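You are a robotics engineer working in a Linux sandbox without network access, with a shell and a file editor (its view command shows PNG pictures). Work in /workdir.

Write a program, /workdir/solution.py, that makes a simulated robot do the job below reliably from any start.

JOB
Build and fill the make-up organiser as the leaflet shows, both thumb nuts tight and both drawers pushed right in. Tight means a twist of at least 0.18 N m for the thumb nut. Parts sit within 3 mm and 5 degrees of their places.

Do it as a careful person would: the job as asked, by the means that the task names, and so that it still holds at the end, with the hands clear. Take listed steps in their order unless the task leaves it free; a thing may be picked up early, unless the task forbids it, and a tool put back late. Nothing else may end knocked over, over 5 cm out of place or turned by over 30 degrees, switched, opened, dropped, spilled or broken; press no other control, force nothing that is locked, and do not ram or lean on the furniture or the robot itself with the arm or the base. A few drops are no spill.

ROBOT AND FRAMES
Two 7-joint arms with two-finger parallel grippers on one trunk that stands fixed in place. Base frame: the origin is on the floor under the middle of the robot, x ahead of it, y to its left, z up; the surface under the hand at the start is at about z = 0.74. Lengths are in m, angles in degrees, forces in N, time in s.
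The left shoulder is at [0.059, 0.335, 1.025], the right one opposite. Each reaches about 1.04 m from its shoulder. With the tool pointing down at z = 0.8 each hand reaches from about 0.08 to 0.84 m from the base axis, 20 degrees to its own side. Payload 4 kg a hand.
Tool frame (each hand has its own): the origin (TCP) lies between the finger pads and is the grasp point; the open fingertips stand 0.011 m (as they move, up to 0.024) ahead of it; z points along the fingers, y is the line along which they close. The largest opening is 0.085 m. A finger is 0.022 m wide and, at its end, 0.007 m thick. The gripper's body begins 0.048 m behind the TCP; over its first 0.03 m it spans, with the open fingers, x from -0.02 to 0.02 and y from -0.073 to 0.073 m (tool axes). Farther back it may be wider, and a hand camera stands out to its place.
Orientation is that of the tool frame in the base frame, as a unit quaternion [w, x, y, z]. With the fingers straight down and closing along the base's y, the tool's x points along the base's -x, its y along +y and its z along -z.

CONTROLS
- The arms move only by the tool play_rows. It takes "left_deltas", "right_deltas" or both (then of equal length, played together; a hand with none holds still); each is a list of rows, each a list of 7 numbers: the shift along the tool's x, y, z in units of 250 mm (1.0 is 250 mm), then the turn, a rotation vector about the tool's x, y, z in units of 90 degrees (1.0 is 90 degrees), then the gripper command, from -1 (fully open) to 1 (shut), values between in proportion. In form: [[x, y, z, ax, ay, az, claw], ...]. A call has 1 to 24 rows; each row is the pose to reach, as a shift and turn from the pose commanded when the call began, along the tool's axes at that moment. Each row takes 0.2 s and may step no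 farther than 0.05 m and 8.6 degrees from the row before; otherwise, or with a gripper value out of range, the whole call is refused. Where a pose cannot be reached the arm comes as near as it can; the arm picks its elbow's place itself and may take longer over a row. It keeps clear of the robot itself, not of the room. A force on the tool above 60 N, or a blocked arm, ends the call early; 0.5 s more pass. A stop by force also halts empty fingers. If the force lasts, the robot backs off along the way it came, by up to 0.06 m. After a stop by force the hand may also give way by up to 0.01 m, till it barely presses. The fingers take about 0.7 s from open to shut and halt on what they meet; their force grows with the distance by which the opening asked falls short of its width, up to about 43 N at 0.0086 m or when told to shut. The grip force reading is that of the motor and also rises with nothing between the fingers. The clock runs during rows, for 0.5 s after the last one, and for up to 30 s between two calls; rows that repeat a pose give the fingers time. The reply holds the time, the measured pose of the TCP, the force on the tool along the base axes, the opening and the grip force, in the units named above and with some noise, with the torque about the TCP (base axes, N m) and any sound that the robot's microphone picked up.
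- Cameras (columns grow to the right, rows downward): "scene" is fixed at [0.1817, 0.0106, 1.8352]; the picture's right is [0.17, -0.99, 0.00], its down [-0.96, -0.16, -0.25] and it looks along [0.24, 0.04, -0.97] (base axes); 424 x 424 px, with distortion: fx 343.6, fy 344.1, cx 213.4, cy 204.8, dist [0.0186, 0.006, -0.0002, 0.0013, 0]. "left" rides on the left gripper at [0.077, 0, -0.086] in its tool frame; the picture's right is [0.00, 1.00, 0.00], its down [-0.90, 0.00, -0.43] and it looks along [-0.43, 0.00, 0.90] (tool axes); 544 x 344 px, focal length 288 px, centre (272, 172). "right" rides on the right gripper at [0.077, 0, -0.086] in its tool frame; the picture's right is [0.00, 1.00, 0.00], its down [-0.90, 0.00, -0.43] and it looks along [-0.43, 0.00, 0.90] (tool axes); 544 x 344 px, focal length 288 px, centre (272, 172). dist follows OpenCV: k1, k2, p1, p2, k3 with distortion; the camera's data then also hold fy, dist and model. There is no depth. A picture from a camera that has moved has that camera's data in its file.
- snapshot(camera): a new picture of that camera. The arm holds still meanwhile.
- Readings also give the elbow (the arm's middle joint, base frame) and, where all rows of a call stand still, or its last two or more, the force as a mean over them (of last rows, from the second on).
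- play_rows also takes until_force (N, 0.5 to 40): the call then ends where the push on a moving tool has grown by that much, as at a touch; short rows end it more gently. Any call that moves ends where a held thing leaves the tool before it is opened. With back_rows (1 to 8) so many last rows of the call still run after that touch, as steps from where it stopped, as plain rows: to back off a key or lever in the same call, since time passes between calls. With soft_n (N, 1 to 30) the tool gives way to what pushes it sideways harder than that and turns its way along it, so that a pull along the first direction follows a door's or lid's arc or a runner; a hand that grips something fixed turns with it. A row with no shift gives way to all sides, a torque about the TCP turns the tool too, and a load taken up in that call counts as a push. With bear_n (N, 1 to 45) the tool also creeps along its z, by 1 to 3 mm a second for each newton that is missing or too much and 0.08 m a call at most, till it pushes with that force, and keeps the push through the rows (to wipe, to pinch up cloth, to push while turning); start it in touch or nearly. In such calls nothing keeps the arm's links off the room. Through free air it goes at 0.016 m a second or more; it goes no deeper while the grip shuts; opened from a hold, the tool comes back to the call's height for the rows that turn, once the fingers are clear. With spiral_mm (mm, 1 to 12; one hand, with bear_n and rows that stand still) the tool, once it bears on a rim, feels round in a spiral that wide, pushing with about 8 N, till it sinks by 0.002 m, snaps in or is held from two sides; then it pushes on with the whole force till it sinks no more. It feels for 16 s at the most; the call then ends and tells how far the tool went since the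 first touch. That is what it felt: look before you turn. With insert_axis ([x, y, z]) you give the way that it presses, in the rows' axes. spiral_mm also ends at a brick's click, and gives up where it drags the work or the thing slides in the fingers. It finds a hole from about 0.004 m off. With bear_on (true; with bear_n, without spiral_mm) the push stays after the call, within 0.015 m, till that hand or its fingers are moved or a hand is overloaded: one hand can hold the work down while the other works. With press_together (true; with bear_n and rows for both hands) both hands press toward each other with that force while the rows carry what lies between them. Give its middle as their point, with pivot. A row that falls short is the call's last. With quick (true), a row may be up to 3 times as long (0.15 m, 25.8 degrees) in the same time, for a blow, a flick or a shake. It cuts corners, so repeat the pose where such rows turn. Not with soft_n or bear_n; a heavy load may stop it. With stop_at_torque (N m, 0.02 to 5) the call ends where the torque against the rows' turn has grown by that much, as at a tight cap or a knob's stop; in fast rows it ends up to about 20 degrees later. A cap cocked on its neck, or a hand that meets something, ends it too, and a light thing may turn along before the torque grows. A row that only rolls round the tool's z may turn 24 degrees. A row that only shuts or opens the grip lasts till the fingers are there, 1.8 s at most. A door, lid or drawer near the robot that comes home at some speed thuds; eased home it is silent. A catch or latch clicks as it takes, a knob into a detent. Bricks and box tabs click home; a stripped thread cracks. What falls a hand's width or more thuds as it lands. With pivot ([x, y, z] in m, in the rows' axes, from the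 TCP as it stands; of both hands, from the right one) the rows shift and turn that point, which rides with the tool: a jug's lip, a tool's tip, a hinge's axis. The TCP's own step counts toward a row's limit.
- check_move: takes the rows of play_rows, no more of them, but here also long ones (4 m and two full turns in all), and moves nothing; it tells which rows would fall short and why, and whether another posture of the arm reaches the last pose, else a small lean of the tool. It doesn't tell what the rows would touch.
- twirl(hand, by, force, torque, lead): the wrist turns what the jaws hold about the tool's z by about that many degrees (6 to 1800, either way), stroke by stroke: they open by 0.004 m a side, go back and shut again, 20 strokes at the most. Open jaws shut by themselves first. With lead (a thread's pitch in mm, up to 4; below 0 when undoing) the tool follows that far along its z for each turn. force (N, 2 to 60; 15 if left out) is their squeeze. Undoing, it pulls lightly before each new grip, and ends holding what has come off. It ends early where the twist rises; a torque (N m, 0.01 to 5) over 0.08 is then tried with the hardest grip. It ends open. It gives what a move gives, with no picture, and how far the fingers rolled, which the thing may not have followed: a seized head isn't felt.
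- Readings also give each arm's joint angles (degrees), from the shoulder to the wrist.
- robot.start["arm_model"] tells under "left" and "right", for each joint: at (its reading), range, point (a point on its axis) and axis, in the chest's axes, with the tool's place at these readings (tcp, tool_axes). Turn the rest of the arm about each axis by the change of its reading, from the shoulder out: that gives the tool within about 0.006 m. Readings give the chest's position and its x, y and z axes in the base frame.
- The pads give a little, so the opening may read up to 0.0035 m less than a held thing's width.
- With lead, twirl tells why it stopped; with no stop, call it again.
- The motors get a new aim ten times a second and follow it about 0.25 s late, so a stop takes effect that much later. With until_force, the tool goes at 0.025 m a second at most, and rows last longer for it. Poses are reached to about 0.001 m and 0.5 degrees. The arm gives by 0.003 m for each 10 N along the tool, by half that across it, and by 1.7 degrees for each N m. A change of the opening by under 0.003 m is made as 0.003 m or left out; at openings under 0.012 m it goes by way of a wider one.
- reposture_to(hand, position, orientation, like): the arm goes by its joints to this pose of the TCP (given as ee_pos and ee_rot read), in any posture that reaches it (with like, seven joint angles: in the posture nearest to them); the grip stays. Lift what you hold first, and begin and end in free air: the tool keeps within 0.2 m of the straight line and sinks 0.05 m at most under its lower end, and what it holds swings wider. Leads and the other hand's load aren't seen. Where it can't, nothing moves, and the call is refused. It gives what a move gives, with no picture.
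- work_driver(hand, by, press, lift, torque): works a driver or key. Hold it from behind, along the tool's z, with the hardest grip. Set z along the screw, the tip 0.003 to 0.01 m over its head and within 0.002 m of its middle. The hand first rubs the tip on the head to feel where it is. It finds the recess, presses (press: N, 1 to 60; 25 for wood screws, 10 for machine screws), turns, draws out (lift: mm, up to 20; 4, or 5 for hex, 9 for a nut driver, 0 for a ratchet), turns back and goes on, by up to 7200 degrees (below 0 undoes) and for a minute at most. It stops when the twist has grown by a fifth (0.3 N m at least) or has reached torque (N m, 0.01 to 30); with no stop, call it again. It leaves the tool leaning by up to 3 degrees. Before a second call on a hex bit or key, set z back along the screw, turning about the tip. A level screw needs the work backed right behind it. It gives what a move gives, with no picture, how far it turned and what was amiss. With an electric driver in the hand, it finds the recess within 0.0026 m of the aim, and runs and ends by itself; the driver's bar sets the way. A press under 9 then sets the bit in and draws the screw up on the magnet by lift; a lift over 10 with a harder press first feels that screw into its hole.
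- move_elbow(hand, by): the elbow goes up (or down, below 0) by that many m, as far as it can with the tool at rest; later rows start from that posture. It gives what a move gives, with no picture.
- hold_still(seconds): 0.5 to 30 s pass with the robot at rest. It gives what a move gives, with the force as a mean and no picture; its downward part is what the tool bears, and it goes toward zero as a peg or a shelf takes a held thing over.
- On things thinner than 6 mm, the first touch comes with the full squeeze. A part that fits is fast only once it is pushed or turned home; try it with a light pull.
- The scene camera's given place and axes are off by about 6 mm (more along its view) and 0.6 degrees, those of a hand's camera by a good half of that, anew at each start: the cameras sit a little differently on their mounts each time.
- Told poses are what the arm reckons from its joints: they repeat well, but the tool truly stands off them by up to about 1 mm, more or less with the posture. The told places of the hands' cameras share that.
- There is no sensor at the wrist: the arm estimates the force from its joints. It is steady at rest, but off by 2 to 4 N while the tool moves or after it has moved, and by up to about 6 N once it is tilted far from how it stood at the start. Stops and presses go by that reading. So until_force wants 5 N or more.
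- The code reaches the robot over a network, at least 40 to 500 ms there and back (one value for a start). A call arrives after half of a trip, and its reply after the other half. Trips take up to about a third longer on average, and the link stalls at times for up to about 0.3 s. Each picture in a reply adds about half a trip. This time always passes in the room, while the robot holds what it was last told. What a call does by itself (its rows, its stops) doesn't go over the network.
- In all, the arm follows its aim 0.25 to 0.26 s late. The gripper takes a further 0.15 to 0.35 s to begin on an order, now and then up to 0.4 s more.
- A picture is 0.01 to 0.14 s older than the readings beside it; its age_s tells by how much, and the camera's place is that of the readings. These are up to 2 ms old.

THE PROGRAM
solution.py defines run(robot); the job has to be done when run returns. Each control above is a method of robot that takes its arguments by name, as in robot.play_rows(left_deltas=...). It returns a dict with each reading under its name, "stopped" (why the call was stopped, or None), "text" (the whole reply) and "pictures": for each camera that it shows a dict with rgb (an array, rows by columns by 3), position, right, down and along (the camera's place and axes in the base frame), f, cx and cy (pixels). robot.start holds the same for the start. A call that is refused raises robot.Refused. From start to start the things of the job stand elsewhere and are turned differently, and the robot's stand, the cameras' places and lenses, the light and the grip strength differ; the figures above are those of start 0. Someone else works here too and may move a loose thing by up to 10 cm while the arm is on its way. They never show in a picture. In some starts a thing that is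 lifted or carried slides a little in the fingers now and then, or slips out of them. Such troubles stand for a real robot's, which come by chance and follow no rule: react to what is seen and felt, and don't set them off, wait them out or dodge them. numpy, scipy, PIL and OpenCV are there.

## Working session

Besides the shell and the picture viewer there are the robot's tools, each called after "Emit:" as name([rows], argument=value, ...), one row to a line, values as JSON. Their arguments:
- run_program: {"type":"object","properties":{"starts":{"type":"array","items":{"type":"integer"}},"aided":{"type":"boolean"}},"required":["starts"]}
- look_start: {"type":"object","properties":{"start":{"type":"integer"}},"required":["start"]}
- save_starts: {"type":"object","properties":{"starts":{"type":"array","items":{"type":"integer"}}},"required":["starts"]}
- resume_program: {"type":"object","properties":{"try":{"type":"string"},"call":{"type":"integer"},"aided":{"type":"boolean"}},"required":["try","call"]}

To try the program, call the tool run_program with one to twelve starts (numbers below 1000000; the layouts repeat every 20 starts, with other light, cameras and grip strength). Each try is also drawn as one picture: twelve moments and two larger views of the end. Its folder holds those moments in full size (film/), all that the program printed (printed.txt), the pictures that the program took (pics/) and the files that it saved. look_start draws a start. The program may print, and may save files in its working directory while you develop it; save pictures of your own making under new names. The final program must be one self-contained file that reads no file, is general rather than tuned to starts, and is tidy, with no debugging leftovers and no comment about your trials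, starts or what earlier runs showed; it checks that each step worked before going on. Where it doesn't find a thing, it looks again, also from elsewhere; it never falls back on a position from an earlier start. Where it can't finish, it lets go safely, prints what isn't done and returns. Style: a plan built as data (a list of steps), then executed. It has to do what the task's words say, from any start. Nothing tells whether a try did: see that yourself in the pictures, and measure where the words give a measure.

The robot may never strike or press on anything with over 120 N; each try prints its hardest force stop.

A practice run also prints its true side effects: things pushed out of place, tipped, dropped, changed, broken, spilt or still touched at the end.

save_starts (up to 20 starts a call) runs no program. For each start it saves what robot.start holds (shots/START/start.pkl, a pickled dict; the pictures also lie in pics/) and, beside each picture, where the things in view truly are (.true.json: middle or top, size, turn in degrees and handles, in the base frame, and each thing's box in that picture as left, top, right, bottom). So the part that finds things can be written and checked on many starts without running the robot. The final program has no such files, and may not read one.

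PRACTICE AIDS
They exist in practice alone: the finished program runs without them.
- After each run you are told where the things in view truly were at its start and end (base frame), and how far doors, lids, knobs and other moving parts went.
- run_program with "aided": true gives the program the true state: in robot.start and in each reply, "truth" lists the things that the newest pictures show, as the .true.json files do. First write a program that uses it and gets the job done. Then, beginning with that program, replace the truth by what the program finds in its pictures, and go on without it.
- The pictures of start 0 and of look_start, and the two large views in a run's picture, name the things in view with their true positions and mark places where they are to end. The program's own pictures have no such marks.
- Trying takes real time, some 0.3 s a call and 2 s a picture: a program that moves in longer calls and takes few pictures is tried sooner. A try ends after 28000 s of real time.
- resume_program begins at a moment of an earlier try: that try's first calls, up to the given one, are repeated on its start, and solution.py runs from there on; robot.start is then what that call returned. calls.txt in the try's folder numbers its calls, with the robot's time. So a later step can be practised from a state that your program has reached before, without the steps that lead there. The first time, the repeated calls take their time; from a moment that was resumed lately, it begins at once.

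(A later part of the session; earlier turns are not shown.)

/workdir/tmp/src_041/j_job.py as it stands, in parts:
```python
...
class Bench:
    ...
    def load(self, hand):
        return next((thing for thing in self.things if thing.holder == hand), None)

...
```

```bash
cd /workdir && cat src/j_job.py
```

```text
# ---------------------------------------------------------------- getting about and looking

RACKED = {"wall": spread(0.7, 1, 0.2, 0.1, 1, 0.3), "mirror": spread(1, 0.7, 0.2, 1, 0.1, 0.2),
          "divider": spread(1, 0.7, 0.2, 1, 0.1, 0.2)}


def overhead(x, y):
    """The tool pose from which the camera looks straight down on a place of the table."""
    return frame((x, y, TABLE + 0.48), rot("z", -90) @ rot("x", 180)) @ inv(CAMERA_MOUNT)


def within_reach(places):
    return (places[:, 0] > 0.17) & (np.hypot(places[:, 0] - 0.06, np.abs(places[:, 1]) - 0.33) < 0.84)


def around(place, radius, shunned=()):
    """A test for places within reach that are near to one place, and not at any of some others."""
    def allowed(places):
        distances = [np.linalg.norm(places[:, :2] - centre[:2], axis=1) for centre in (place, *shunned)]
        return within_reach(places) & (distances[0] < radius) & np.all(np.greater(distances[1:], 0.025), 0)
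    return allowed


def facing_robot(places):
    return (np.abs(places[:, 0] - 0.7) < 0.27) & (np.abs(places[:, 1]) < 0.6) & (np.sin(places[:, 2]) < -0.6)


class Bench:
    """The robot at its table: what it knows of the things, and how it gets about among them."""

    def __init__(self, robot):
        self.rig = Rig(robot)
        self.arms = self.rig.arms
        self.things = []
        self.doubted, self.strays, self.missing = [], [], []
        self.sureness = {}
        self.planner = Planner(robot.start, self.things)
        self.base = None

    def load(self, hand):
        return next((thing for thing in self.things if thing.holder == hand), None)

    def free_hand(self, place):
        return next(hand for hand in (HANDS if place[1] > 0 else HANDS[::-1]) if not self.load(hand))

    def riders(self, holder):
        return [thing for thing in self.things if thing.holder is holder and thing.kind in FRAME_PARTS]

    def standers(self):
        return [thing for thing in self.things if thing.holder is None and thing.kind in STANDERS]

    def doubt(self, thing):
        if thing not in self.doubted:
            log("   doubt", thing.kind, thing.colour)  #dbg
            self.doubted.append(thing)

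    def lose(self, thing):
        """Count a part as lying about, to be looked for and fetched anew."""
        thing.holder, thing.pose = None, thing.placed(self.rig.tools())
        self.strays.append(thing)
        self.doubt(thing)

    def look(self, *hands):
        """New views; loose things that are missing from them are noted."""
        views = self.rig.look(*hands)
        for thing in self.standers():
            if any(seems_gone(thing, view, self.things) for view in views):
                self.doubt(thing)
        return views

    def try_travel(self, hand, goal, effort=0):
        """Take a hand to a pose if there is a free way, planning anew where the arm falls short.

        The deck is held by one end, so it is carried at half speed.
        """
        arm, other, model = self.arms[hand], other_hand(hand), self.planner.arms[hand]
        for _ in range(3):
            rows = self.planner.route(hand, arm.aimed(), model.sign * arm.reading("joint angles")[6], goal,
                                      round(max(arm.gap(), 0) / MM), self.load(hand),
                                      (self.arms[other].pose(), self.load(other)), effort=effort)
            if rows is None:
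                return False
            if self.load(hand) and self.load(hand).kind == "deck":
                rows = np.array([pose for last, row in zip([arm.aimed(), *rows], rows)
                                 for pose in (last @ from_vector(to_vector(inv(last) @ row) / 2), row)])
            arrived = arm.follow(rows)
            if np.linalg.norm(model.bones(model.solve(arm.told()[None]))[0] - arm.reading("elbow")) > 0.1:
                arm.raise_elbow()
            if arrived:
                return True
        return False

    def travel(self, hand, goal):
        """Take a hand to a pose; the other one steps aside if it is in the way."""
        self.unwind(hand)
        if not self.try_travel(hand, goal, 60):
            self.park(other_hand(hand))
            if not self.try_travel(hand, goal, 500):
                raise Trouble(f"there is no free way for the {hand} hand")

    def parking(self, hand):
        return overhead(0.42, 0.58 * self.planner.arms[hand].sign)

    def park(self, hand):
        arm, parking = self.arms[hand], self.parking(hand)
        there = apart(arm.aimed(), parking)[0] < 0.02 or self.try_travel(hand, parking, 300)
        if not there and (self.load(hand) or arm.pose()[2, 3] < TABLE + 0.27):
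            raise Trouble(f"the {hand} hand finds no way aside")
        if not there or arm.wound_up():
            self.swing_to_parking(hand)

    def swing_to_parking(self, hand):
        model, parking = self.planner.arms[hand], self.parking(hand)
        self.arms[hand].swing(parking, model.as_read(model.solve(parking[None])[0]))

    def unwind(self, hand):
        if self.arms[hand].wound_up():
            log("   unwind", hand, self.arms[hand].reading("joint angles"))  #dbg
            with suppress(Trouble):
                self.park(hand)

    def make_room(self, hand, tools):
        """Park the other hand if it is too near to these poses."""
        other = other_hand(hand)
        if self.planner.arm_clearance(hand, np.array(tools), self.load(hand), (self.arms[other].pose(), None)).min() < 0.06:
            self.park(other)

    def stand_at_best(self, hand, tools, merits):
        """Take a hand to the best of these poses that it can get to. Tells whether there was one."""
        if not len(tools):
            return False
        self.unwind(hand)
        model = self.planner.arms[hand]
        joints, now = model.solve(tools), model.solve(self.arms[hand].aimed()[None])
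        costs = np.abs(joints - now).max(1) / 900 + 0.2 * np.exp(-model.room(joints) / 15) - merits
        return any(self.try_travel(hand, tools[index]) for index, in cheapest(costs, 8))

    def watch(self, hand, thing, poses, others=()):
        """Put a hand's camera where it sees much of a thing at these poses, clear of the other arm at `others`."""
        other = other_hand(hand)
        points = thing.shape.points[::max(len(thing.shape.points) // 40, 1)]
        points = np.vstack([apply(pose, points) for pose in poses])
        normal = poses[0][:3, (thing.shape.high - thing.shape.low).argmin()]
        others = [(tool, self.load(other)) for tool in [self.arms[other].pose(), *others]]
        nearest = 0.15 + 0.7 * thing.shape.radius
        tools = self.planner.viewpoints(hand, points.mean(0), nearest + np.array([0, 0.07, 0.15, 0.25]), (25, 45, 62), others)
        blockers = [(shape, pose, 0) for shape, pose in self.planner.obstacles(thing)]
        blockers += [(gripper_shape(30), tool, 0) for tool, _ in others[:2]]
        shown, merits = {}, []
        for camera in tools @ CAMERA_MOUNT:
            eye, local = camera[:3, 3], apply(inv(camera), points)
            key = tuple(eye.round(3))
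            if key not in shown:
                shown[key] = ~hidden(points, eye, blockers)
            across, down = local[:, :2].T / local[:, 2]
            framed = (np.abs(across) < 0.9) & (down > -0.55) & (down < 0.2)
            facing = 0.5 + 0.5 * abs(camera[:3, 2] @ normal) if thing.kind in FRAME_PARTS else 1
            merits.append((shown[key] & framed).mean() * facing * (nearest / local[:, 2].mean()) ** 0.7)
        self.arms[hand].jaws(OPENING)
        return self.stand_at_best(hand, tools, np.array(merits))

    def look_around(self, hand, place, distances, tilts, count, thing=None):
        """Views of a place, or of the thing there, from several sides, with the camera turned another way each time."""
        other, views = other_hand(hand), []
        self.arms[hand].jaws(OPENING)
        tools = self.planner.viewpoints(hand, place, distances, tilts, [(self.arms[other].pose(), self.load(other))])
        blind = hidden((tools @ CAMERA_MOUNT)[:, :3, 3], place, [(*pair, 0) for pair in self.planner.obstacles(thing)])
        for _ in range(count):
            merits = -0.3 * tools[:, 2, 2] - 0.7 * blind
            for view in views:
                taken = view.tools[hand]
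                merits += 0.5 * np.exp(-tools[:, :3, 0] @ taken[:3, 0] / 3) - np.exp(
                    -np.linalg.norm((tools - taken) @ CAMERA_MOUNT[:, 3], axis=1) / 0.15)
            if self.stand_at_best(hand, tools, merits):
                views += self.rig.look(hand)
        return views

    def overview(self):
        """Views of the whole table."""
        views = []
        for hand, outer, inner in (("left", 0.48, 0.12), ("right", -0.40, -0.08)):
            if self.load(hand):
                continue
            self.arms[hand].jaws(OPENING)
            for x, y in ((0.62, outer), (0.37, outer), (0.37, inner), (0.62, inner)):
                if self.try_travel(hand, overhead(x, y)):
                    views += self.rig.look(hand)
            for target, heading in (((0.62, inner), (1, 0)), ((0.55, outer * 0.85), (0.5, np.sign(outer)))):
                tools = self.planner.viewpoints(hand, np.r_[target, TABLE], (0.5, 0.56), (30, 40))
                if self.stand_at_best(hand, tools, 3 * (tools @ CAMERA_MOUNT)[:, :2, 2] @ unit(np.array(heading))):
                    views += self.rig.look(hand)
            self.park(hand)
        return views

    def survey(self, stock):
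        """Look the table over, find all things and calibrate the cameras."""
        unknown = Thing("unknown", shift(z=TABLE))
        self.things.append(unknown)
        for hand, arm in self.arms.items():
            arm.go(shift(z=max(1.13 - arm.aimed()[2, 3], 0)) @ arm.aimed())
            self.swing_to_parking(hand)
        views = self.overview()
        self.things.remove(unknown)
        self.take_stock(stock, views)
        for hand in HANDS:
            end = 0.07 * np.sign(self.base.pose[1, 0]) * self.planner.arms[hand].sign
            views += self.look_around(hand, apply(self.base.pose, (end, 0, 0)), (0.22,), (15, 30), 3, self.base)
            self.park(hand)
        calibrate_mounts(views, self.things)
        self.planner.area = cv2.convexHull(np.array([thing.placed()[:2, 3] for thing in self.things], np.float32))
        log("mounts", [md(inv(CAMERA_MOUNT) @ m) for m in self.rig.mounts.values()])  #dbg
        for t in self.things: log("  ", t.kind, t.colour, md(t.placed()))  #dbg

    def take_stock(self, stock, views):
        for kind, colour, riders in stock:
            thing = Thing(kind, np.eye(4), colour)
            riders = [Thing(name, at(*place), holder=thing) for name, place in riders]
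            if not discover(thing, riders, views, self.things, facing_robot if kind == "leaflet" else within_reach):
                self.doubt(thing)
            self.things += [thing] + riders
            if kind == "base":
                self.base = thing
                calibrate_mounts(views, self.things)
            if kind == "drawer":
                face_knob(thing, views, self.things)
            if kind == "deck":
                calibrate_mounts(views, self.things)
                self.things.append(Thing("deck rest", thing.pose @ inv(rests_of(kind)[0])))

    def refind(self, thing):
        """Look again for a thing: around where it was, then all over the table. Gives the views, and whether they show it."""
        last, riders = thing.pose, self.riders(thing)
        middle, mistaken = apply(last, thing.shape.middle), []
        with suppress(Trouble):
            self.park(other_hand(self.free_hand(middle)))
        place, distance = np.r_[middle[:2], TABLE + 0.01], 0.28 + thing.shape.radius
        views = self.look_around(self.free_hand(middle), place, (distance, distance + 0.08), (10, 30), 3)
        known = [other for other in self.things if other not in self.doubted + riders and other.holder not in HANDS]
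        for radius in (0.3, np.inf):
            if radius > 1:
                views += self.overview()
            for _ in range(3):
                if not (views and relocate(thing, riders, last, views, known, around(middle, radius, mistaken))):
                    break
                if thing.kind not in PARTS or self.examine(thing, views, known):
                    log("   refind", thing.kind, md(thing.pose), "moved", md(inv(last) @ thing.pose))  #dbg
                    return views, True
                mistaken.append(apply(thing.pose, thing.shape.middle))
            thing.pose = last
        return views, False

    def examine(self, thing, views, known):
        """Add close views of a part that was found from afar. Tells whether they show it too."""
        first, middle = thing.pose, apply(thing.pose, thing.shape.middle)
        hand, nearest = self.free_hand(middle), 0.15 + 0.7 * thing.shape.radius
        ignored, self.planner.ignored = self.planner.ignored, []
        with suppress(Trouble):
            self.park(other_hand(hand))
        close = self.look_around(hand, middle, (nearest, nearest + 0.06), (15, 35), 2, thing)
        views += close
        found = relocate(thing, [], first, views, known, around(middle, 0.06))
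        if found and thing.kind in REVERSIBLE:
            votes = way_round_votes(thing, views + self.look_at_end(hand, thing) if thing.kind in TUBS else close, self.things)
            thing.pose, self.sureness[thing] = thing.pose @ reversal(thing) if votes < 0 else thing.pose, abs(votes)
        if found and thing.kind == "drawer":
            face_knob(thing, views, self.things)
        if found and in_sight(thing, close, self.things):
            found = fit({thing: JOLTED}, close, self.things, (3, 2, 1.5))[thing] > 0.5
        log("   examined", found, md(thing.pose))  #dbg
        if not found:
            thing.pose, self.planner.ignored = first, ignored
        return found

    def look_at_end(self, hand, tub):
        """A view of a tub's mouth or bottom, since its outline is the same either way up."""
        middle, axis, other = apply(tub.placed(), tub.shape.middle), tub.placed()[:3, 2], other_hand(hand)
        tools = self.planner.viewpoints(hand, middle, (0.25, 0.32), (20, 45, 60), [(self.arms[other].pose(), self.load(other))])
        eyes = (tools @ CAMERA_MOUNT)[:, :3, 3]
        facing = unit(eyes - middle) @ axis
        ends = middle + np.outer(np.sign(facing), axis) * tub.shape.middle[2]
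        blind = hidden(ends, eyes, [(*pair, 0.005) for pair in self.planner.obstacles(tub)])
        return self.rig.look(hand) if self.stand_at_best(hand, tools, 2 * np.abs(facing) - blind) else []

    def settle_doubts(self):
        """Find the things that are in doubt, and what they have knocked over.

        A part that can't be found is left out till it is needed.
        """
        settled = []
        while self.doubted:
            thing = self.doubted[0]
            views, found = self.refind(thing)
            if thing is self.base and not found:
                raise Trouble("the base is nowhere to be seen")
            settled.append(self.doubted.pop(0))
            if thing.kind in PARTS and not found:
                log("!! missing", thing.kind)  #dbg
                self.things.remove(thing)
                self.missing.append(thing)
            for rider in self.riders(thing) if thing is not self.base else []:
                if not found or best_fit(rider, [rider.pose], RACKED[rider.kind], views, self.things) < 0.45:
                    self.lose(rider)
            for other in self.standers():
                if other not in settled and has_left(other, views, self.things):
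                    self.doubt(other)
        self.planner.ignored = []


# ---------------------------------------------------------------- handling parts

IN_HAND = spread(1, 0.3, 1, 0.2, 1, 0.2)
SLIPPED = spread(4, 0.3, 4, 0.4, 8, 0.4)


class Hold(NamedTuple):
    """How a hand holds its part: the grip, and the part's pose between the pads."""
    grip: Grip
    pose: np.ndarray


def held_as(pose, grip):
    """The hold nearest to a pose in the hand; the pads leave a part free only in their own plane."""
    return Hold(grip, from_vector(to_vector(pose @ grip.pose) * (1, 0, 1, 0, 1, 0)) @ inv(grip.pose))


class Handling(Bench):
    """Picking parts up, keeping track of them in the hand, passing them on and putting them down."""

    def __init__(self, robot):
        super().__init__(robot)
        self.holds, self.origins = {}, {}

    def turn_over(self, thing):
        """Note that a part is the other way round than was thought."""
        thing.pose = thing.pose @ reversal(thing)
        if thing.holder in HANDS:
            grip = self.holds[thing.holder].grip
            self.holds[thing.holder] = held_as(thing.pose, grip._replace(pose=reversal(thing) @ grip.pose))

    def check_way_round(self, thing, views):
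        """Add what views tell to how sure it is which way round a part is that had to be looked for."""
        if thing in self.sureness:
            earlier = min(self.sureness[thing], 0 if thing.kind == "nut" else 8)
            self.sureness[thing] = earlier + way_round_votes(thing, views, self.things)
            if self.sureness[thing] < -1:
                self.sureness[thing] *= -1
                self.turn_over(thing)
                raise Trouble(f"the {thing.kind} is the other way round")

    def refit(self, thing, views, freedom):
        """Fit a part that is about to be gripped to new views."""
        rack = thing.holder
        before = thing.placed()  #dbg
        if not in_sight(thing, views, self.things):
            log("   refit: not in sight", thing.kind)  #dbg
            return
        self.check_way_round(thing, views)
        saved = {member: member.pose for member in (thing, rack or thing)}
        if rack:
            freedom = RACKED[thing.kind]
            share = fit({thing: freedom, rack: SLID}, views, self.things, (4, 3, 2, 1.5), riders=self.riders(rack))[thing]
        if not rack or share < 0.5:
            share = best_fit(thing, nearby(thing.pose), freedom, views, self.things)
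        log("   refit", thing.kind, round(share, 2), md(inv(before) @ thing.placed()))  #dbg
        if share < 0.5:
            for member, pose in saved.items():
                member.pose = pose
            self.doubt(rack or thing)
            raise Trouble(f"the {thing.kind} isn't where it was")

    def pinching(self, hand, grip):
        """Whether the shut fingers have something of this grip's width between them."""
        return max(grip.width - 4, 1.2) < self.arms[hand].gap() / MM < grip.width + 3

    def has_lost(self, hand):
        return self.load(hand) is not None and not self.pinching(hand, self.holds[hand].grip)

    def grasp(self, hand, thing, grip, freedom=SLID):
        """Close a hand on a part; if that fails, the hand draws back and the grip counts as a failed one."""
        arm = self.arms[hand]
        self.planner.failed_grips.append((thing, grip))
        arm.jaws(grip.opening * MM)
        self.travel(hand, thing.placed() @ grip.pose @ shift(z=-BACK))
        self.refit(thing, self.look(hand), freedom)
        if any(np.linalg.norm((other.placed() - thing.placed())[:2, 3]) < 0.25 for other in self.doubted if other is not thing):
            raise Trouble(f"something near the {thing.kind} was moved")
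        start = thing.placed() @ grip.pose @ shift(z=0.006 - BACK)
        arm.go(start)
        try:
            if arm.feel(thing.placed() @ grip.pose, 8, 0.005):
                raise Trouble(f"the fingers met something on their way to the {thing.kind}")
            self.refit(thing, self.look(hand), freedom)
            arm.jaws((grip.width - 7) * MM)
            log("   grasp", hand, thing.kind, "err", md(inv(arm.pose()) @ thing.placed() @ grip.pose), "gap", arm.gap(), grip.width, md(grip.pose))  #dbg
            if not self.pinching(hand, grip):
                raise Trouble(f"the fingers didn't close on the {thing.kind}")
            arm.jaws(0)
        except Trouble:
            arm.jaws(grip.opening * MM)
            arm.go(start)
            self.doubt(thing.holder or thing)
            raise
        self.planner.failed_grips.pop()
        self.holds[hand] = held_as(inv(arm.pose()) @ thing.placed(), grip)
        thing.holder, thing.pose = hand, self.holds[hand].pose
        if thing in self.doubted:
            self.doubted.remove(thing)

    def pick(self, hand, thing, grip):
        self.make_room(hand, [thing.placed() @ grip.pose @ shift(z=-back) for back in (0, BACK)])
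        self.grasp(hand, thing, grip)
        if thing.kind in STANDERS or thing not in self.origins:
            self.origins[thing] = thing.placed(self.rig.tools())
        self.arms[hand].go(moved(self.arms[hand].aimed(), LIFT[-1]))
        self.measure(hand, self.look(hand))

    def measure(self, hand, views, over_base=False, guided=False):
        """Fit what a hand holds to new views; where its edges have gone, it has slid and is searched for.

        A part that is `guided` by its seat is half hidden, and has little room to turn.
        """
        thing, hold = self.load(hand), self.holds[hand]
        if self.has_lost(hand):
            raise Trouble(f"the {thing.kind} has left the fingers")
        if not in_sight(thing, views, self.things):
            log("   not in sight", thing.kind)  #dbg
            return
        self.check_way_round(thing, views)
        before, riders = thing.pose, self.riders(self.base) if over_base else ()

        def settle(candidate, play=IN_HAND):
            freedom = {thing: play, self.base: SLID} if over_base else {thing: play}
            share = fit(freedom, views, self.things, (4, 3, 2, 1.5), priors={thing: candidate.pose}, riders=riders)[thing]
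            risen = max(-(thing.pose @ hold.grip.pose)[2, 3] / MM - 1.5, 0)
            return share - 0.03 * min(risen, 5), candidate, thing.pose, self.base.pose

        best, pad = settle(hold), shift(z=0.012)
        jumped = thing.kind in FRAME_PARTS and np.linalg.norm((to_vector(thing.pose @ inv(hold.pose)) / IN_HAND)[::2]) > 2.2
        if apart(before, thing.pose)[0] > 0.0015:
            thing.pose = before
            still = settle(hold._replace(pose=before), IN_HAND / 5)
            if still[0] > best[0] + 0.04:
                log("   still", round(best[0], 2), round(still[0], 2))  #dbg
                best, jumped = still, False
        for enough, margin, shifts, turns in ((1, -0.01, (-3, 0, 3), range(-6, 7, 1)),
                                              (0.82, 0.08, (-4, 0, 4), range(-12, 13, 3)),
                                              (0.4 if guided else 0.6, 0.08, (-10, -4, 2, 8), range(-60, 61, 8)))[not jumped:]:
            if best[0] > enough:
                break
            starts = [pad @ at(x, 0, z + 3) @ turn("y", angle) @ inv(pad) @ hold.pose
                      for x, z, angle in product(shifts, shifts, turns)]
            starts.sort(key=lambda start: -edge_share(thing, start, views, self.things, 4))
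            starts = [best[2] if margin < 0 else inv(hold.grip.pose)] + starts[:8]
            best_fit(thing, starts, SLIPPED, views, self.things, (5, 3.5, 2.5, 1.5))
            slid = held_as(thing.pose, hold.grip)
            thing.pose = slid.pose
            found = settle(slid)
            log("   slide?" if found[0] > best[0] + margin else "   no slide", round(best[0], 2), round(found[0], 2), md(thing.pose @ inv(best[2])))  #dbg
            if found[0] > best[0] + margin:
                best = found
        share, self.holds[hand], thing.pose, self.base.pose = best
        log("   measure", thing.kind, len(views), round(share, 2), "held", md(thing.pose @ hold.grip.pose), self.arms[hand].gap())  #dbg
        if share < 0.4:
            raise Trouble(f"the {thing.kind} isn't in the hand as it was")
        if apart(before, thing.pose)[1] > 12:
            raise Trouble(f"the {thing.kind} has turned in the fingers")

    def release(self, hand, holder=None):
        arm, thing = self.arms[hand], self.load(hand)
        pose = arm.pose() @ thing.pose
        arm.jaws(max(self.holds[hand].grip.opening * MM, arm.gap() + 0.005))
        thing.holder, thing.pose = holder, inv(holder.pose) @ pose if holder else pose
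        arm.go(arm.aimed() @ shift(z=-BACK))

    def hand_over(self, hand, meeting):
        thing, giver, taker = self.load(hand), self.arms[hand], other_hand(hand)
        self.park(taker)
        self.travel(hand, meeting.pose @ inv(thing.pose))
        self.measure(hand, self.look(hand))
        held = thing.pose
        thing.holder, thing.pose = None, giver.pose() @ held
        try:
            self.grasp(taker, thing, meeting.grip, spread(2, 2, 2, 0.7, 0.7, 0.7))
        except Trouble:
            turned = (inv(giver.pose() @ held) @ thing.pose)[0, 0] < 0
            thing.holder, thing.pose = hand, held
            if turned:
                self.turn_over(thing)
            self.doubted[:] = [other for other in self.doubted if other is not thing]
            raise
        giver.jaws(self.holds[hand].grip.opening * MM)
        giver.go(giver.aimed() @ shift(z=-BACK))
        self.park(hand)
        self.measure(taker, self.look(taker))

    def set_down(self, hand, berth):
        arm, thing = self.arms[hand], self.load(hand)
        self.make_room(hand, [berth.pose @ inv(thing.pose)])
        self.travel(hand, moved(berth.pose, LIFT[-1]) @ inv(thing.pose))
        for reach in (2, 4, 6):
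            self.measure(hand, self.look(hand))
            arm.go(moved(berth.pose, 0.024 * UP) @ inv(thing.pose))
            arm.feel(moved(berth.pose, -0.003 * UP) @ inv(thing.pose))
            if (arm.pose() @ thing.pose - berth.pose)[2, 3] > 0.003:
                arm.spiral(6, reach)
            if (arm.pose() @ thing.pose - berth.pose)[2, 3] < 0.006 or thing.kind in STANDERS:
                break
        self.release(hand)
        thing.pose = berth.pose

    def drag(self, thing, hand, touch, pull):
        """Draw a part out of a place where it can't be gripped, with the shut fingers pressed on it."""
        arm = self.arms[hand]
        arm.jaws(0)
        self.make_room(hand, [touch])
        self.travel(hand, moved(touch, BACK * UP))
        log("   drag", thing.kind, hand, md(touch), np.round(pull * 1000))  #dbg
        arm.feel(moved(touch, -0.003 * UP))
        arm.play([arm.aimed()] * 8 + list(between(arm.aimed(), moved(arm.aimed(), pull), 0.002)), free=False, bear_n=10)
        arm.aim_anew()
        log("   dragged", md(arm.pose()), arm.reading("ft_force"))  #dbg
        self.lose(thing)
        arm.go(moved(arm.aimed(), BACK * UP))

    def leave_below(self, hand):
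        """Lower what a hand holds till it touches something, and let go of it there."""
        thing = self.load(hand)
        self.arms[hand].feel(moved(self.arms[hand].aimed(), -0.4 * UP), pace=0.005)
        self.release(hand)
        self.lose(thing)

    def recover(self):
        """After a mishap, note what has left the hands, and put down what hangs in them in an unknown way."""
        for hand, arm in self.arms.items():
            if self.load(hand):
                self.rig.call("hold_still", seconds=1)
            if not self.has_lost(hand):
                continue
            self.planner.ignored = [self.load(hand)]
            with suppress(Trouble):
                if arm.gap() > 0.0012:
                    self.leave_below(hand)
                else:
                    self.lose(self.load(hand))
                    arm.go(arm.aimed() @ shift(z=-0.03))
```

```bash
cd /workdir && cat exp_main.py exp_lib.py; ls runs | tail -20; wc -l runs/041_start144/calls.txt; sed -n '150,330p' runs/041_start144/calls.txt | cut -c1-140 | head -10; python - <<'E'
import pickle
S=pickle.load(open('/workdir/runs/042_start144/states.pkl','rb'))
for k,v in S.items(): print(k,v['tag'],end='; ')
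E
```

```text
def make_job(robot):
    state = pickle.loads(zlib.decompress(base64.b64decode(STATE)))
    state = min(state, key=lambda s: sum(np.linalg.norm(s['arms'][h][1][:3, 3] - robot.start[h + '_ee_pos']) for h in HANDS)) if state else None
    if state: robot.start.update(state['model'])
    DEV['model'] = {k: robot.start[k] for k in ('arm_model', 'chest position')}
    job = DEV['job'] = Job(robot)
    if state:
        DEV['calls'] = state['call']
        job.things += [Thing(k, p, c) for k, c, p, h in state['things']]
        for t, (k, c, p, h) in zip(job.things, state['things']): t.holder = job.things[h] if isinstance(h, int) else h
        job.base = job.things[0]; job.planner.level = job.base.pose[2, 3] - .016; job.rig.mounts.update(state['mounts'])
        for h, (o, aim, claw) in state['arms'].items(): a = job.arms[h]; a.offset, a.aim, a.claw = o, aim, claw
        e = state['extra']; job.planner.area = e['area']; job.seated = {k: Fitting(job, 'left', p, job.things[i], inv(at(*p.seat)) @ job.things[i].pose) for k, i in e['seated'].items() for p in PLAN if p.name == k}; job.strays = [job.things[i] for i in e.get('strays', []) if i is not None]
        if 'doubted' in e: job.holds = {h: Hold(Grip(*g), p) for h, (g, p, s) in e['holds'].items()}; job.doubted = [job.things[i] for i in e['doubted']]
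        if e.get('fitting'):
            h, n, i, sym, cams = e['fitting']; job.fitting = Fitting(job, h, next(s for s in PLAN if s.name == n), job.things[i], sym); job.fitting.cameras = cams
        job.origins = {job.things[i]: p for i, p in e.get('origins', {}).items() if i is not None}
    return job
def script(job):
    globals().get('prepare', id)(job)
    job.recover()
    if job.base is None: job.survey(STOCK)
    try:
        job.carry_out(PLAN)
        checkpoint(job, 'end')
    except Trouble as e:
        log(traceback.format_exc()); print(job.left_of(PLAN)[0].name, repr(e))
    job.stand_down()
def run(robot):
    job = make_job(robot)
    try: script(job)
    except Exception as e:
        log(traceback.format_exc()); print(repr(e))
    save()


import pickle, time, zlib, base64, traceback
np.set_printoptions(suppress=True, linewidth=200, precision=2)
DEV = dict(calls=0, shots=[], job=None, log=[], t0=time.time(), states={})
def log(*a):
    line = ' '.join(str(x) for x in a); DEV['log'].append(line)
    with open('log.txt', 'a') as f: f.write('%d| %s\n' % (DEV['calls'], line))
def md(T):
    v = to_vector(T); return np.round(np.r_[v[:3] * 1000, np.degrees(v[3:])], 2)
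def called(rig, control, arguments):
    DEV['calls'] += 1; r = rig.readings
    notes = [l for l in r['text'].split('\n') if l.strip() and not l.startswith(('left_', 'right_', 'chest', 'clock', 'left joints', 'right joints'))]
    h = arguments.get('hand') or ('left' if 'left_deltas' in arguments else 'right' if 'right_deltas' in arguments else None)
    with open('calls.log', 'a') as f:
        f.write('%d %.1f %s %s %s' % (DEV['calls'], r['clock'], control, h, {k: (len(v) if 'deltas' in k else v) for k, v in arguments.items() if k not in ('hand', 'position', 'orientation', 'like')}))
        if h: f.write(' p%s F%s M%s g%s/%s q%s' % (np.round(np.array(r[h + '_ee_pos']) * 1000, 1).tolist(), r[h + '_ft_force'], r[h + '_wrist_torque'], r[h + '_finger_gap'], r[h + '_finger_force'], [round(q) for q in r[h + '_joint angles']]))
        f.write(' %s %s\n' % (r['stopped'] or '', notes or ''))
    if notes and not all('touch' in n or 'commanded pose lies' in n for n in notes): log('   note', control, h, r['stopped'], notes)
def frozen(things):
    return [(t.kind, t.colour, t.pose.copy(), things.index(t.holder) if isinstance(t.holder, Thing) else t.holder) for t in things]
def pictured(views):
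    for v in views:
        DEV['calls'] += 1
        DEV['shots'].append(dict(rgb=v.rgb.astype(np.uint8), f=v.focal, cx=v.centre[0] + .5, cy=v.centre[1] + .5, hand=v.hand, tools=v.tools, gaps=v.gaps, call=DEV['calls'], mounts=dict(v.mounts), things=frozen(DEV['job'].things) if DEV['job'] else [], tag=''))
def checkpoint(job, tag):
    DEV['states'][DEV['calls']] = dict(tag=tag, things=frozen(job.things), mounts=dict(job.rig.mounts), arms={h: (a.offset, a.aim, a.claw) for h, a in job.rig.arms.items()}, model=DEV['model'], extra=job.memory())
    log('== checkpoint', tag, 'clock', job.rig.readings['clock'], 'real %.0f' % (time.time() - DEV['t0']))
def save():
    pickle.dump(DEV['shots'], open('shots.pkl', 'wb')); pickle.dump(DEV['states'], open('states.pkl', 'wb'))
040_start93
040_start96
040_start97
040_start98
041_start113
041_start114
041_start117
041_start123
041_start125
041_start126
041_start131
041_start135
041_start139
041_start142
041_start144
041_start150
042_start114
042_start126
042_start135
042_start144
925 runs/041_start144/calls.txt
150 333.2 s hold_still
151 333.5 s snapshot
152 334.0 s snapshot
153 335.8 s hold_still
154 336.1 s snapshot
155 336.6 s snapshot
156 338.8 s play_rows
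157 340.1 s hold_still
158 340.4 s snapshot
159 340.9 s snapshot
75 wall 1; 87 held wall 1; 100 let go wall 1; 103 wall 2; 114 held wall 2; 131 let go wall 2; 134 wall 3; 145 held wall 3; 161 let go wall 3; 164 wall 4; 175 held wall 4; 191 let go wall 4; 194 mirror panel; 207 held mirror panel; 226 let go mirror panel; 229 divider; 241 held divider; 259 let go divider; 262 deck; 278 held deck; 302 let go deck; 304 thumb nut 1; 317 held thumb nut 1; 334 let go thumb nut 1; 355 thumb nut 2; 369 held thumb nut 2; 385 let go thumb nut 2; 405 drawer 1; 420 held drawer 1; 421 trouble; 457 held drawer 1; 481 let go drawer 1; 494 drawer 2; 507 held drawer 2; 530 let go drawer 2; 543 cup 1; 558 held cup 1; 573 let go cup 1; 576 cup 2; 589 held cup 2; 604 let go cup 2; 607 red lipstick; 624 held red lipstick; 637 let go red lipstick; 640 orange lipstick; 654 held orange lipstick; 667 let go orange lipstick; 670 black lipstick; 683 held black lipstick; 695 let go black lipstick; 698 end; 
```

```bash
cd /workdir && cat src/g_grips.py; cat t111.py
```

```text
# ---------------------------------------------------------------- ways to hold the parts

def box_gaps(boxes, poses, others):
    """The least gap between `boxes` at each of the poses and the boxes `others`; below 0 where they overlap."""
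    own = poses[:, :3, :3].transpose(0, 2, 1)
    fixed = np.broadcast_to(np.eye(3), own.shape)
    axes = np.concatenate([fixed, own, np.cross(own[:, :, None], fixed[:, None]).reshape(-1, 9, 3)], 1)
    lengths = np.linalg.norm(axes, axis=2, keepdims=True)
    axes = np.where(lengths > 1e-3, axes / (lengths + 1e-9), axes[:, :1]).transpose(0, 2, 1).astype(np.float32)
    turned = own.astype(np.float32) @ axes
    middles = boxes.mean(2) @ turned + poses[:, None, :3, 3] @ axes
    halves = np.ptp(boxes, axis=2) / 2 @ np.abs(turned)
    gaps = np.abs(middles[:, :, None] - (others.mean(2) @ axes)[:, None])
    gaps -= halves[:, :, None] + (np.ptp(others, axis=2) / 2 @ np.abs(axes))[:, None]
    return gaps.max(3).min((1, 2))


def separation(shape, poses, other, pose, enough=0.04):
    """How far a shape at each of the poses stays from another; exact only up to `enough`."""
    poses = inv(pose) @ poses
    gaps = np.linalg.norm(np.maximum(np.abs(poses[:, :3, :3] @ shape.middle + poses[:, :3, 3] - other.middle)
                                     - (other.high - other.middle), 0), axis=1) - shape.radius
    for boxes, others in ((shape.bounds, other.bounds), (shape.boxes, other.bounds), (shape.boxes, other.boxes)):
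        near = gaps < enough
        if near.any():
            gaps[near] = box_gaps(boxes, poses[near], others)
    return gaps


class Grip(NamedTuple):
    """The tool's pose in a part's frame, the width held and the opening around it (mm), and how poor a hold it is.

    One that isn't firm will do for carrying the part, but not for putting it in.
    """
    pose: np.ndarray
    width: int
    opening: int
    cost: float
    firm: bool = True


class Pinch(NamedTuple):
    """A family of grips: the fingers lean from `ahead` about the closing direction, and their tips pass a spot by a depth."""
    closing: np.ndarray
    width: int
    opening: int
    cost: float
    leans: Sequence
    spots: list
    ahead: np.ndarray = -UP


@lru_cache(None)
def grips_of(kind):
    found = []
    for closing, width, opening, cost, leans, spots, ahead in pinches(kind):
        for lean in leans:
            along = Rotation.from_rotvec(np.radians(lean) * closing).apply(unit(ahead - ahead @ closing * closing))
            for side in (1, -1):
                axes = np.c_[np.cross(side * closing, along), side * closing, along]
                poses = np.array([frame(np.array(spot) * MM + along * (depth * MM - fingertip(width * MM)), axes)
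                                  for spot, depth in spots])
                fitting = np.flatnonzero(separation(gripper_shape(opening), poses, SHAPES[kind], np.eye(4)) > 0.0012)
                found += [Grip(poses[index], width, opening, cost + 0.25 * index + blindness(SHAPES[kind], poses[index], width),
                               kind not in FRAME_PARTS or np.abs(closing).max() > 0.996) for index in fitting[:2]]
    return found


@lru_cache(None)
def makeshift_grips(kind):
    """The usual grips, also a little to the side or less deep, to lift a part out of a tight place."""
    grips = [grip._replace(pose=grip.pose @ at(aside, 0, -less), cost=grip.cost + abs(aside) / 6 + less, firm=False)
             for grip, aside, less in product(grips_of(kind), (0, -6, 6), (0, 1.3))]
    return [grip for grip in grips
            if separation(gripper_shape(grip.opening), grip.pose[None], SHAPES[kind], np.eye(4))[0] > 0.0012]


def blindness(shape, tool, width):
    """A cost for a grip in which the hand's own camera sees little of the part."""
    camera = tool @ CAMERA_MOUNT
    across, down, depth = apply(inv(camera), shape.points).T
    shown = (np.abs(across) < 0.9 * depth) & (np.abs(down) < 0.57 * depth)
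    shown &= ~hidden(shape.points, camera[:3, 3], [(shape, np.eye(4), -0.0002), (gripper_shape(width, False), tool, 0.0008)])
    levers = np.linalg.norm(shape.points - tool[:3, 3], axis=1)
    return 2 * np.exp(-levers[shown].sum() / levers.sum() / 0.06)


@lru_cache(None)
def pushes_of(kind):
    """Poses in which the shut fingers touch a drawer's knob from the front."""
    found = []
    for roll, pitch, spin in product((-40, -20, -10, 0, 10, 20, 40), (-16, -13, *range(-10, 61, 10)), (90, -90)):
        axes = rot("y", roll) @ rot("x", pitch) @ rot("z", spin) @ rot("y", 180)
        tip = np.array([0, -DRAWER[1] / 2 - KNOB_LENGTH, KNOB_Z]) * MM
        start = frame(tip + axes[:, 2] * (7 * MM * np.cos(np.radians(1.5 * pitch)) - fingertip(0)), axes)
        poses = moved([start] * 150, np.outer(np.arange(150), (0, -0.2 * MM, 0)))
        touching = np.flatnonzero(separation(gripper_shape(0), poses, SHAPES[kind], np.eye(4)) < 0)
        found.append(Grip(poses[touching[-1]], 0, 0, abs(roll) / 40 + abs(pitch) / 20))
    return found


def edge_pinches(closing, normal, width, spots):
    """Pinches across a sheet that lies flat, or with one of the two edges raised."""
    return [Pinch(closing * np.cos(roll) + normal * np.sin(roll), round(width * np.cos(roll) + SHEET * abs(np.sin(roll))),
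                  min(width + 15, 85), 3 + 5 * abs(roll), (0, 180), [(spot, 1 + width / 2 * abs(np.sin(roll)))], -normal)
            for roll in np.radians(range(-30, 31, 3)) for spot in spots]


def pinches(kind):
    """The pinches that suit a part; the dear ones are for a part that has tumbled."""
    x, y, z = np.eye(3)
    upper, around = range(-60, 61, 10), range(-180, 180, 30)
    if kind == "wall":
        return [Pinch(x, 5, 20, 0, upper, [((0, 28, 58), 14), ((0, 28, 63), 11)]),
                *(Pinch(x, 5, 20, 0.3, upper, [((0, along, 58), 14)]) for along in (48, 8)),
                Pinch(x, 5, 20, 1, upper, [((0, -36, 28), 12)]),
                *(Pinch(x, 5, 20, 2.5, around, [((0, *spot), 5)]) for spot in ((-48, 20), (50, 16), (0, 12))),
                *edge_pinches(z, x, 52, [(0, -33, 18.8)]), *edge_pinches(z, x, 75, [(0, 7, 37.5), (0, 53, 37.5)]),
                *edge_pinches(y, x, 64, [(0, 30, 54)])]
    if kind in ("mirror", "divider"):
        middle = [(0, 160), (-25, 152), (25, 152)] if kind == "mirror" else [(0, 58)]
        rim = list(product((-108, -22, 22, 108), (12,))) + [(-130, 58), (130, 58)] + [(-43, 123), (43, 123)] * (kind == "mirror")
        return [*(Pinch(y, 5, 20, 0, upper, [((along, 0, height), 15)]) for along, height in middle),
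                *(Pinch(y, 5, 20, abs(along) / 100, upper, [((along, 0, 58), 14)]) for along in (-100, -86, -72, 72, 86, 100)),
                *(Pinch(y, 5, 20, 3, around, [((along, 0, height), 5)]) for along, height in rim),
                *edge_pinches(z, y, 75, [(along, 0, 37.5) for along in (-20, 20, -72, 72, -105, 105)])]
    if kind == "deck":
        return [*(Pinch(y, 57, 68, 0, end * np.arange(15, 36, 5), [((157 * end, 0, 2.5), 7)]) for end in (-1, 1)),
                *(Pinch(y, 57, 68, 2, range(-50, 51, 10), [((end, 0, 2.5), 9), ((end, 0, 2.5), 5)]) for end in (-159, 159)),
                *edge_pinches(y, z, 57, [(along, 0, 2.5) for along in (0, -100, 100, -155, 155)]),
                *(Pinch(z, 5, 20, 4, around, [((along, side, 2.5), 4)], x) for along in (-50, 0, 50) for side in (-20, 20))]
    if kind == "nut":
        slants = ((0, (0, 180), 6.5, 3.5), (2, (-20, 20, -160, 160), 8, 2.5), (3, (-42, 42, -138, 138), 9.2, 0),
                  (3, (-110, -90, -70, 70, 90, 110), 8.5, 5))
        return [*(Pinch(rot("z", yaw) @ x, 26, 42, cost, leans, [((0, 0, height), depth)])
                  for cost, leans, height, depth in slants for yaw in range(0, 180, 15)),
                Pinch(z, 13, 28, 2, around, [((0, 0, 6.5), 5)], x)]
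    if kind == "drawer":
        knob = [((0, out, KNOB_Z), depth) for out, depth in ((-38, 8), (-40, 8), (-43, 8), (-44.5, 7), (-46, 6), (-49, 5))]
        return [*(Pinch(rot("y", roll) @ x, 15, 32, abs(roll) / 60, range(-75, 76, 15), knob) for roll in range(-45, 46, 15)),
                Pinch(y, 3, 18, 1.5, upper, [((0, 27.7, 27), 10)]),
                *(Pinch(x, 3, 16, 1.5, upper, [((side, -12.5, 28), 10), ((side, -9, 28), 10), ((side, 0, 27), 10)])
                  for side in (-38.2, 38.2)),
                Pinch(x, 15, 32, 2, (150, 180, 210), knob), Pinch(x, 79, 85, 4, around, [((0, 10, 19), 0)]),
                *(Pinch(y, 58, 72, 3, around, [((along, 0, 19), 2)]) for along in (-25, 25)),
                *(Pinch(z, 38, 52, 3, around, [((*spot, 19), 8)], y) for spot in ((-30, 8), (30, 8), (0, 20)))]
    if kind == "cup":
        return [*(Pinch(y, 36, 50, abs(along) / 60, upper, [((along, 0, 88), 10), ((along, 0, 91), 7)])
                  for along in (-18, 0, 18)),
                *(Pinch(x, 3, 16, 1, upper, [((side, 0, 88), 10), ((side, 0, 92), 7)]) for side in (-37.7, 37.7)),
                Pinch(x, 78, 85, 1.5, upper, [((0, 0, 88), 10), ((0, 0, 91), 7)]),
                *(Pinch(y, 36, 50, 3, around, [((along, 0, height), 8)]) for along in (-24, 24) for height in (15, 45)),
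                *(Pinch(x, 78, 85, 4, around, [((0, 0, height), 2)]) for height in (15, 45, 75))]
    return [*(Pinch(closing, 18, 32, 0, upper, [((0, 0, 74), 10), ((0, 0, 75), 7)]) for closing in (x, y)),
            *(Pinch(closing, 18, 32, 1, (-90, -72, -60, 60, 72, 90), [((0, 0, height), 1.5)])
              for closing in (x, y) for height in (70, 25)),
            *(Pinch(closing, 18, 32, 2, (-150, -120, 120, 150, 180), [((0, 0, 12), 4)]) for closing in (x, y)),
            Pinch(z, 82, 85, 6, range(-180, 180, 15), [((0, 0, 41), 3)], x)]


def symmetries(kind):
    """The turns that leave a part as it was."""
    count = {"divider": 2, "deck": 2, "cup": 2, "lipstick": 4, "nut": 24}.get(kind, 1)
    return [turn("z", 360 * index / count) for index in range(count)]
import glob,re,collections
n=collections.Counter()
for d in sorted(glob.glob('/workdir/runs/02[5-9]_*')+glob.glob('/workdir/runs/0[34][0-9]_*')):
    try: L=open(d+'/log.txt').read().split('\n')
    except: continue
    if not any('found base' in l for l in L): continue
    cur=None
    for l in L:
        m=re.search(r'checkpoint held (mirror|divider|wall)',l)
        if m: cur=[m.group(1),l.split('|')[0]]; continue
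        if cur is None: continue
        if 'advance' in l and 'stopped' in l:
            v=re.findall(r'\[(.*?)\]',l); cur.append('A'+' '.join('%.1f'%float(x) for x in v[1].split()))
        if '  spiral' in l:
            v=re.findall(r'\[(.*?)\]',l); cur.append('S'+' '.join('%.1f'%float(x) for x in v[0].split()))
        if 'settles' in l: cur.append(l.split()[-1])
        if 'let go' in l or '!! trouble' in l:
            sp=sum(c[0]=='S' for c in cur); n[cur[0],min(sp,3)]+=1
            if sp and cur[0]!='wall': print(d[14:],' | '.join(cur)[:330], 'T' if 'trouble' in l else '')
            cur=None
print(sorted(n.items()))
```

```bash
cd /workdir && cat pp.py; ls runs/041_start144/pics | grep png | tr '\n' ' ' | cut -c1-2500; echo; sed -n '205,480p' runs/041_start144/calls.txt | awk '{printf "%s:%s ", $1, substr($4,1,4)}'
```

```text
"""pp.py RUN_startN from to [cols] [scale]: program pictures in a range"""
import sys,glob,re
from PIL import Image,ImageDraw
d='/workdir/runs/'+sys.argv[1]; a,b=int(sys.argv[2]),int(sys.argv[3]); n=int(sys.argv[4]) if len(sys.argv)>4 else 4; s=float(sys.argv[5]) if len(sys.argv)>5 else .75
W,H=int(544*s),int(344*s)
num=lambda p:int(re.findall(r'\d+',p.split('/')[-1])[0])
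ps=[p for p in sorted(glob.glob(d+'/pics/*.png'),key=num) if a<=num(p)<=b]
S=Image.new('RGB',(W*n,H*((len(ps)+n-1)//n)))
for j,p in enumerate(ps):
    im=Image.open(p).convert('RGB').resize((W,H),Image.LANCZOS); ImageDraw.Draw(im).text((4,H-14),p.split('/')[-1],fill='yellow'); S.paste(im,(W*(j%n),H*(j//n)))
S.save('/workdir/tmp/m.png')
000_left.png 000_right.png 000_scene.png 009_left.png 013_left.png 018_left.png 023_left.png 028_left.png 032_left.png 037_right.png 041_right.png 046_right.png 051_right.png 060_right.png 064_right.png 069_left.png 074_left.png 079_left.png 086_right.png 091_right.png 094_right.png 102_left.png 106_left.png 111_left.png 117_right.png 118_left.png 121_right.png 122_left.png 128_right.png 129_left.png 132_left.png 136_left.png 141_left.png 148_right.png 149_left.png 151_right.png 152_left.png 155_right.png 156_left.png 162_right.png 163_left.png 166_left.png 171_left.png 175_left.png 181_right.png 182_left.png 184_right.png 185_left.png 188_right.png 189_left.png 195_right.png 196_left.png 199_left.png 203_left.png 208_left.png 213_right.png 214_left.png 217_right.png 218_left.png 221_right.png 222_left.png 227_right.png 228_left.png 234_left.png 238_left.png 242_left.png 247_right.png 248_left.png 250_right.png 251_left.png 254_right.png 255_left.png 259_right.png 260_left.png 266_right.png 267_left.png 273_right.png 274_left.png 279_right.png 280_left.png 286_right.png 287_left.png 293_right.png 294_left.png 301_right.png 306_right.png 310_right.png 317_right.png 318_left.png 325_right.png 329_right.png 333_right.png 336_right.png 340_right.png 348_left.png 367_left.png 371_left.png 376_left.png 379_left.png 383_left.png 396_left.png 400_left.png 404_left.png 407_left.png 412_left.png 417_left.png 421_left.png 428_left.png 432_left.png 437_left.png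 440_left.png 445_left.png 450_left.png 454_left.png 462_left.png 466_left.png 469_left.png 472_left.png 476_left.png 481_left.png 485_left.png 493_left.png 497_left.png 501_left.png 504_left.png 508_left.png 512_left.png 517_left.png 524_left.png 528_left.png 531_left.png 534_left.png 538_left.png 542_left.png 547_left.png 554_left.png 558_left.png 562_left.png 565_left.png 569_left.png 573_left.png 578_left.png 585_left.png 589_left.png 593_left.png 596_left.png 600_left.png 604_left.png 608_left.png 616_left.png 620_left.png 623_left.png 626_left.png 631_left.png 638_left.png 643_left.png 650_left.png 654_left.png 658_left.png 661_left.png 665_left.png 670_left.png 674_left.png 682_left.png 686_left.png 690_left.png 693_left.png 697_left.png 701_left.png 705_left.png 712_left.png 717_left.png 721_left.png 724_left.png 728_left.png 733_left.png 737_left.png 744_left.png 748_left.png 751_left.png 754_left.png 759_left.png 763_left.png 767_left.png 774_left.png 778_left.png 781_left.png 784_left.png 788_left.png

205:play 206:play 207:hold 208:snap 209:play 210:play 211:hold 212:snap 213:snap 214:hold 215:snap 216:snap 217:play 218:hold 219:snap 220:snap 221:play 222:play 223:hold 224:snap 225:snap 226:play 227:play 228:play 229:hold 230:snap 231:snap 232:play 233:play 234:play 235:hold 236:snap 237:snap 238:play 239:play 240:play 241:hold 242:snap 243:snap 244:play 245:play 246:play 247:hold 248:snap 249:snap 250:play 251:play 252:play 253:hold 254:snap 255:snap 256:play 257:play 258:hold 259:play 260:play 261:hold 262:snap 263:play 264:play 265:hold 266:snap 267:play 268:play 269:hold 270:snap 271:play 272:play 273:play 274:play 275:hold 276:snap 277:snap 278:play 279:play 280:hold 281:play 282:play 283:hold 284:snap 285:play 286:hold 287:snap 288:play 289:play 290:hold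 291:snap 292:play 293:hold 294:snap 295:play 296:play 297:hold 298:snap 299:play 300:play 301:play 302:play 303:play 304:hold 305:snap 306:play 307:play 308:play 309:play 310:play 311:play 312:play 313:play 314:play 315:play 316:play 317:play 318:play 319:play 320:play 321:play 322:hold 323:snap 324:play 325:play 326:hold 327:snap 328:play 329:play 330:hold 331:snap 332:play 333:hold 334:snap 335:play 336:play 337:hold 338:snap 339:play 340:play 341:play 342:play 343:play 344:play 345:play 346:play 347:play 348:play 349:hold 350:snap 351:play 352:play 353:hold 354:snap 355:play 356:play 357:hold 358:snap 359:play 360:hold 361:snap 362:play 363:play 364:hold 365:snap 366:play 367:play 368:play 369:hold 370:snap 371:play 372:play 373:hold 374:snap 375:play 376:play 377:play 378:play 379:play 380:hold 381:snap 382:play 383:play 384:hold 385:snap 386:play 387:play 388:hold 389:snap 390:play 391:hold 392:snap 393:play 394:play 395:move 396:hold 397:snap 398:play 399:play 400:move 401:hold 402:snap 403:play 404:play 405:hold 406:snap 407:play 408:play 409:play 410:play 411:play 412:hold 413:snap 414:play 415:play 416:hold 417:snap 418:play 419:hold 420:snap 421:play 422:hold 423:snap 424:play 425:play 426:hold 427:snap 428:play 429:play 430:play 431:hold 432:snap 433:play 434:play 435:hold 436:snap 437:play 438:play 439:play 440:play 441:play 442:hold 443:snap 444:play 445:play 446:hold 447:snap 448:play 449:play 450:hold 451:snap 452:play 453:hold 454:snap 455:play 456:play 457:hold 458:snap 459:play 460:play 461:hold 462:snap 463:play 464:play 465:hold 466:snap 467:play 468:play 469:play 470:play 471:play 472:hold 473:snap 474:play 475:play 476:hold 477:snap 478:play 479:hold 480:snap 
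```

```bash
cd /workdir && python t111.py; grep -n "wall\|mirror\|divider" src/c_shapes.py | head -30
```

```text
026_start63 mirror | 205 | A-0.5 0.2 34.4 -0.1 0.3 0.1 | S-1.1 -0.0 -0.3 0.2 0.1 -0.6 
026_start67 mirror | 207 | A-0.0 0.8 51.7 0.2 -0.1 0.1 | S0.3 -0.2 37.6 -0.3 -0.3 -0.3 | A6.3 0.9 39.4 0.2 -1.3 0.6 | S6.2 1.7 38.8 -0.2 -1.4 1.1 | A0.1 -0.3 37.4 -0.1 -0.0 0.2 | S6.8 0.4 1.0 0.2 -2.5 0.5 
028_start17 divider | 243 | A-0.5 0.7 2.6 0.3 0.5 -0.0 | S0.8 1.6 1.6 0.3 0.4 -0.5 
032_start102 mirror | 211 | A-0.3 -0.4 4.4 -0.0 0.1 -0.2 | S-1.4 -0.6 4.3 0.1 0.3 0.4 | True 
032_start103 divider | 245 | A-0.9 -0.4 3.3 -0.1 0.2 -0.1 | S-0.6 -0.8 3.4 0.3 0.4 0.6 | True 
032_start91 divider | 250 | A-0.5 0.9 33.6 0.3 0.3 -0.2 | S-2.6 0.4 -5.7 -0.3 -0.6 -0.3 
040_start120 divider | 243 | A0.3 0.2 60.0 0.1 -0.1 0.0 | S0.4 -0.4 -0.4 0.4 -0.3 0.1 
040_start92 mirror | 206 | A-2.2 0.2 36.9 0.2 0.4 0.4 | S0.2 0.3 -0.7 -0.0 -0.6 0.1 
040_start97 divider | 243 | A-0.8 0.6 39.8 0.2 0.3 0.0 | S-2.0 -1.4 -0.2 -0.3 0.7 1.3 
[(('divider', 0), 84), (('divider', 1), 5), (('mirror', 0), 93), (('mirror', 1), 3), (('mirror', 3), 1), (('wall', 0), 346), (('wall', 1), 18)]
151:def wall_shape():
272:SHAPES = {"base": base_shape(), "wall": wall_shape(), "mirror": panel_shape(True), "divider": panel_shape(False),
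275:          "wall rack": rack_shape(0, (168, 112), RACKED_WALLS), "panel rack": rack_shape(1, (202, 82), RACKED_PANELS),
279:REVERSIBLE = ("nut", "mirror", *TUBS)
280:FRAME_PARTS = ("wall", "mirror", "divider", "deck")
283:COLOUR_OF = {"base": "pine", "wall": "white", "mirror": "pink", "divider": "pink", "deck": "cherry", "nut": "gold",
284:             "drawer": "green", "cup": "purple", "leaflet": "white", "wall rack": "oak", "panel rack": "oak"}
```

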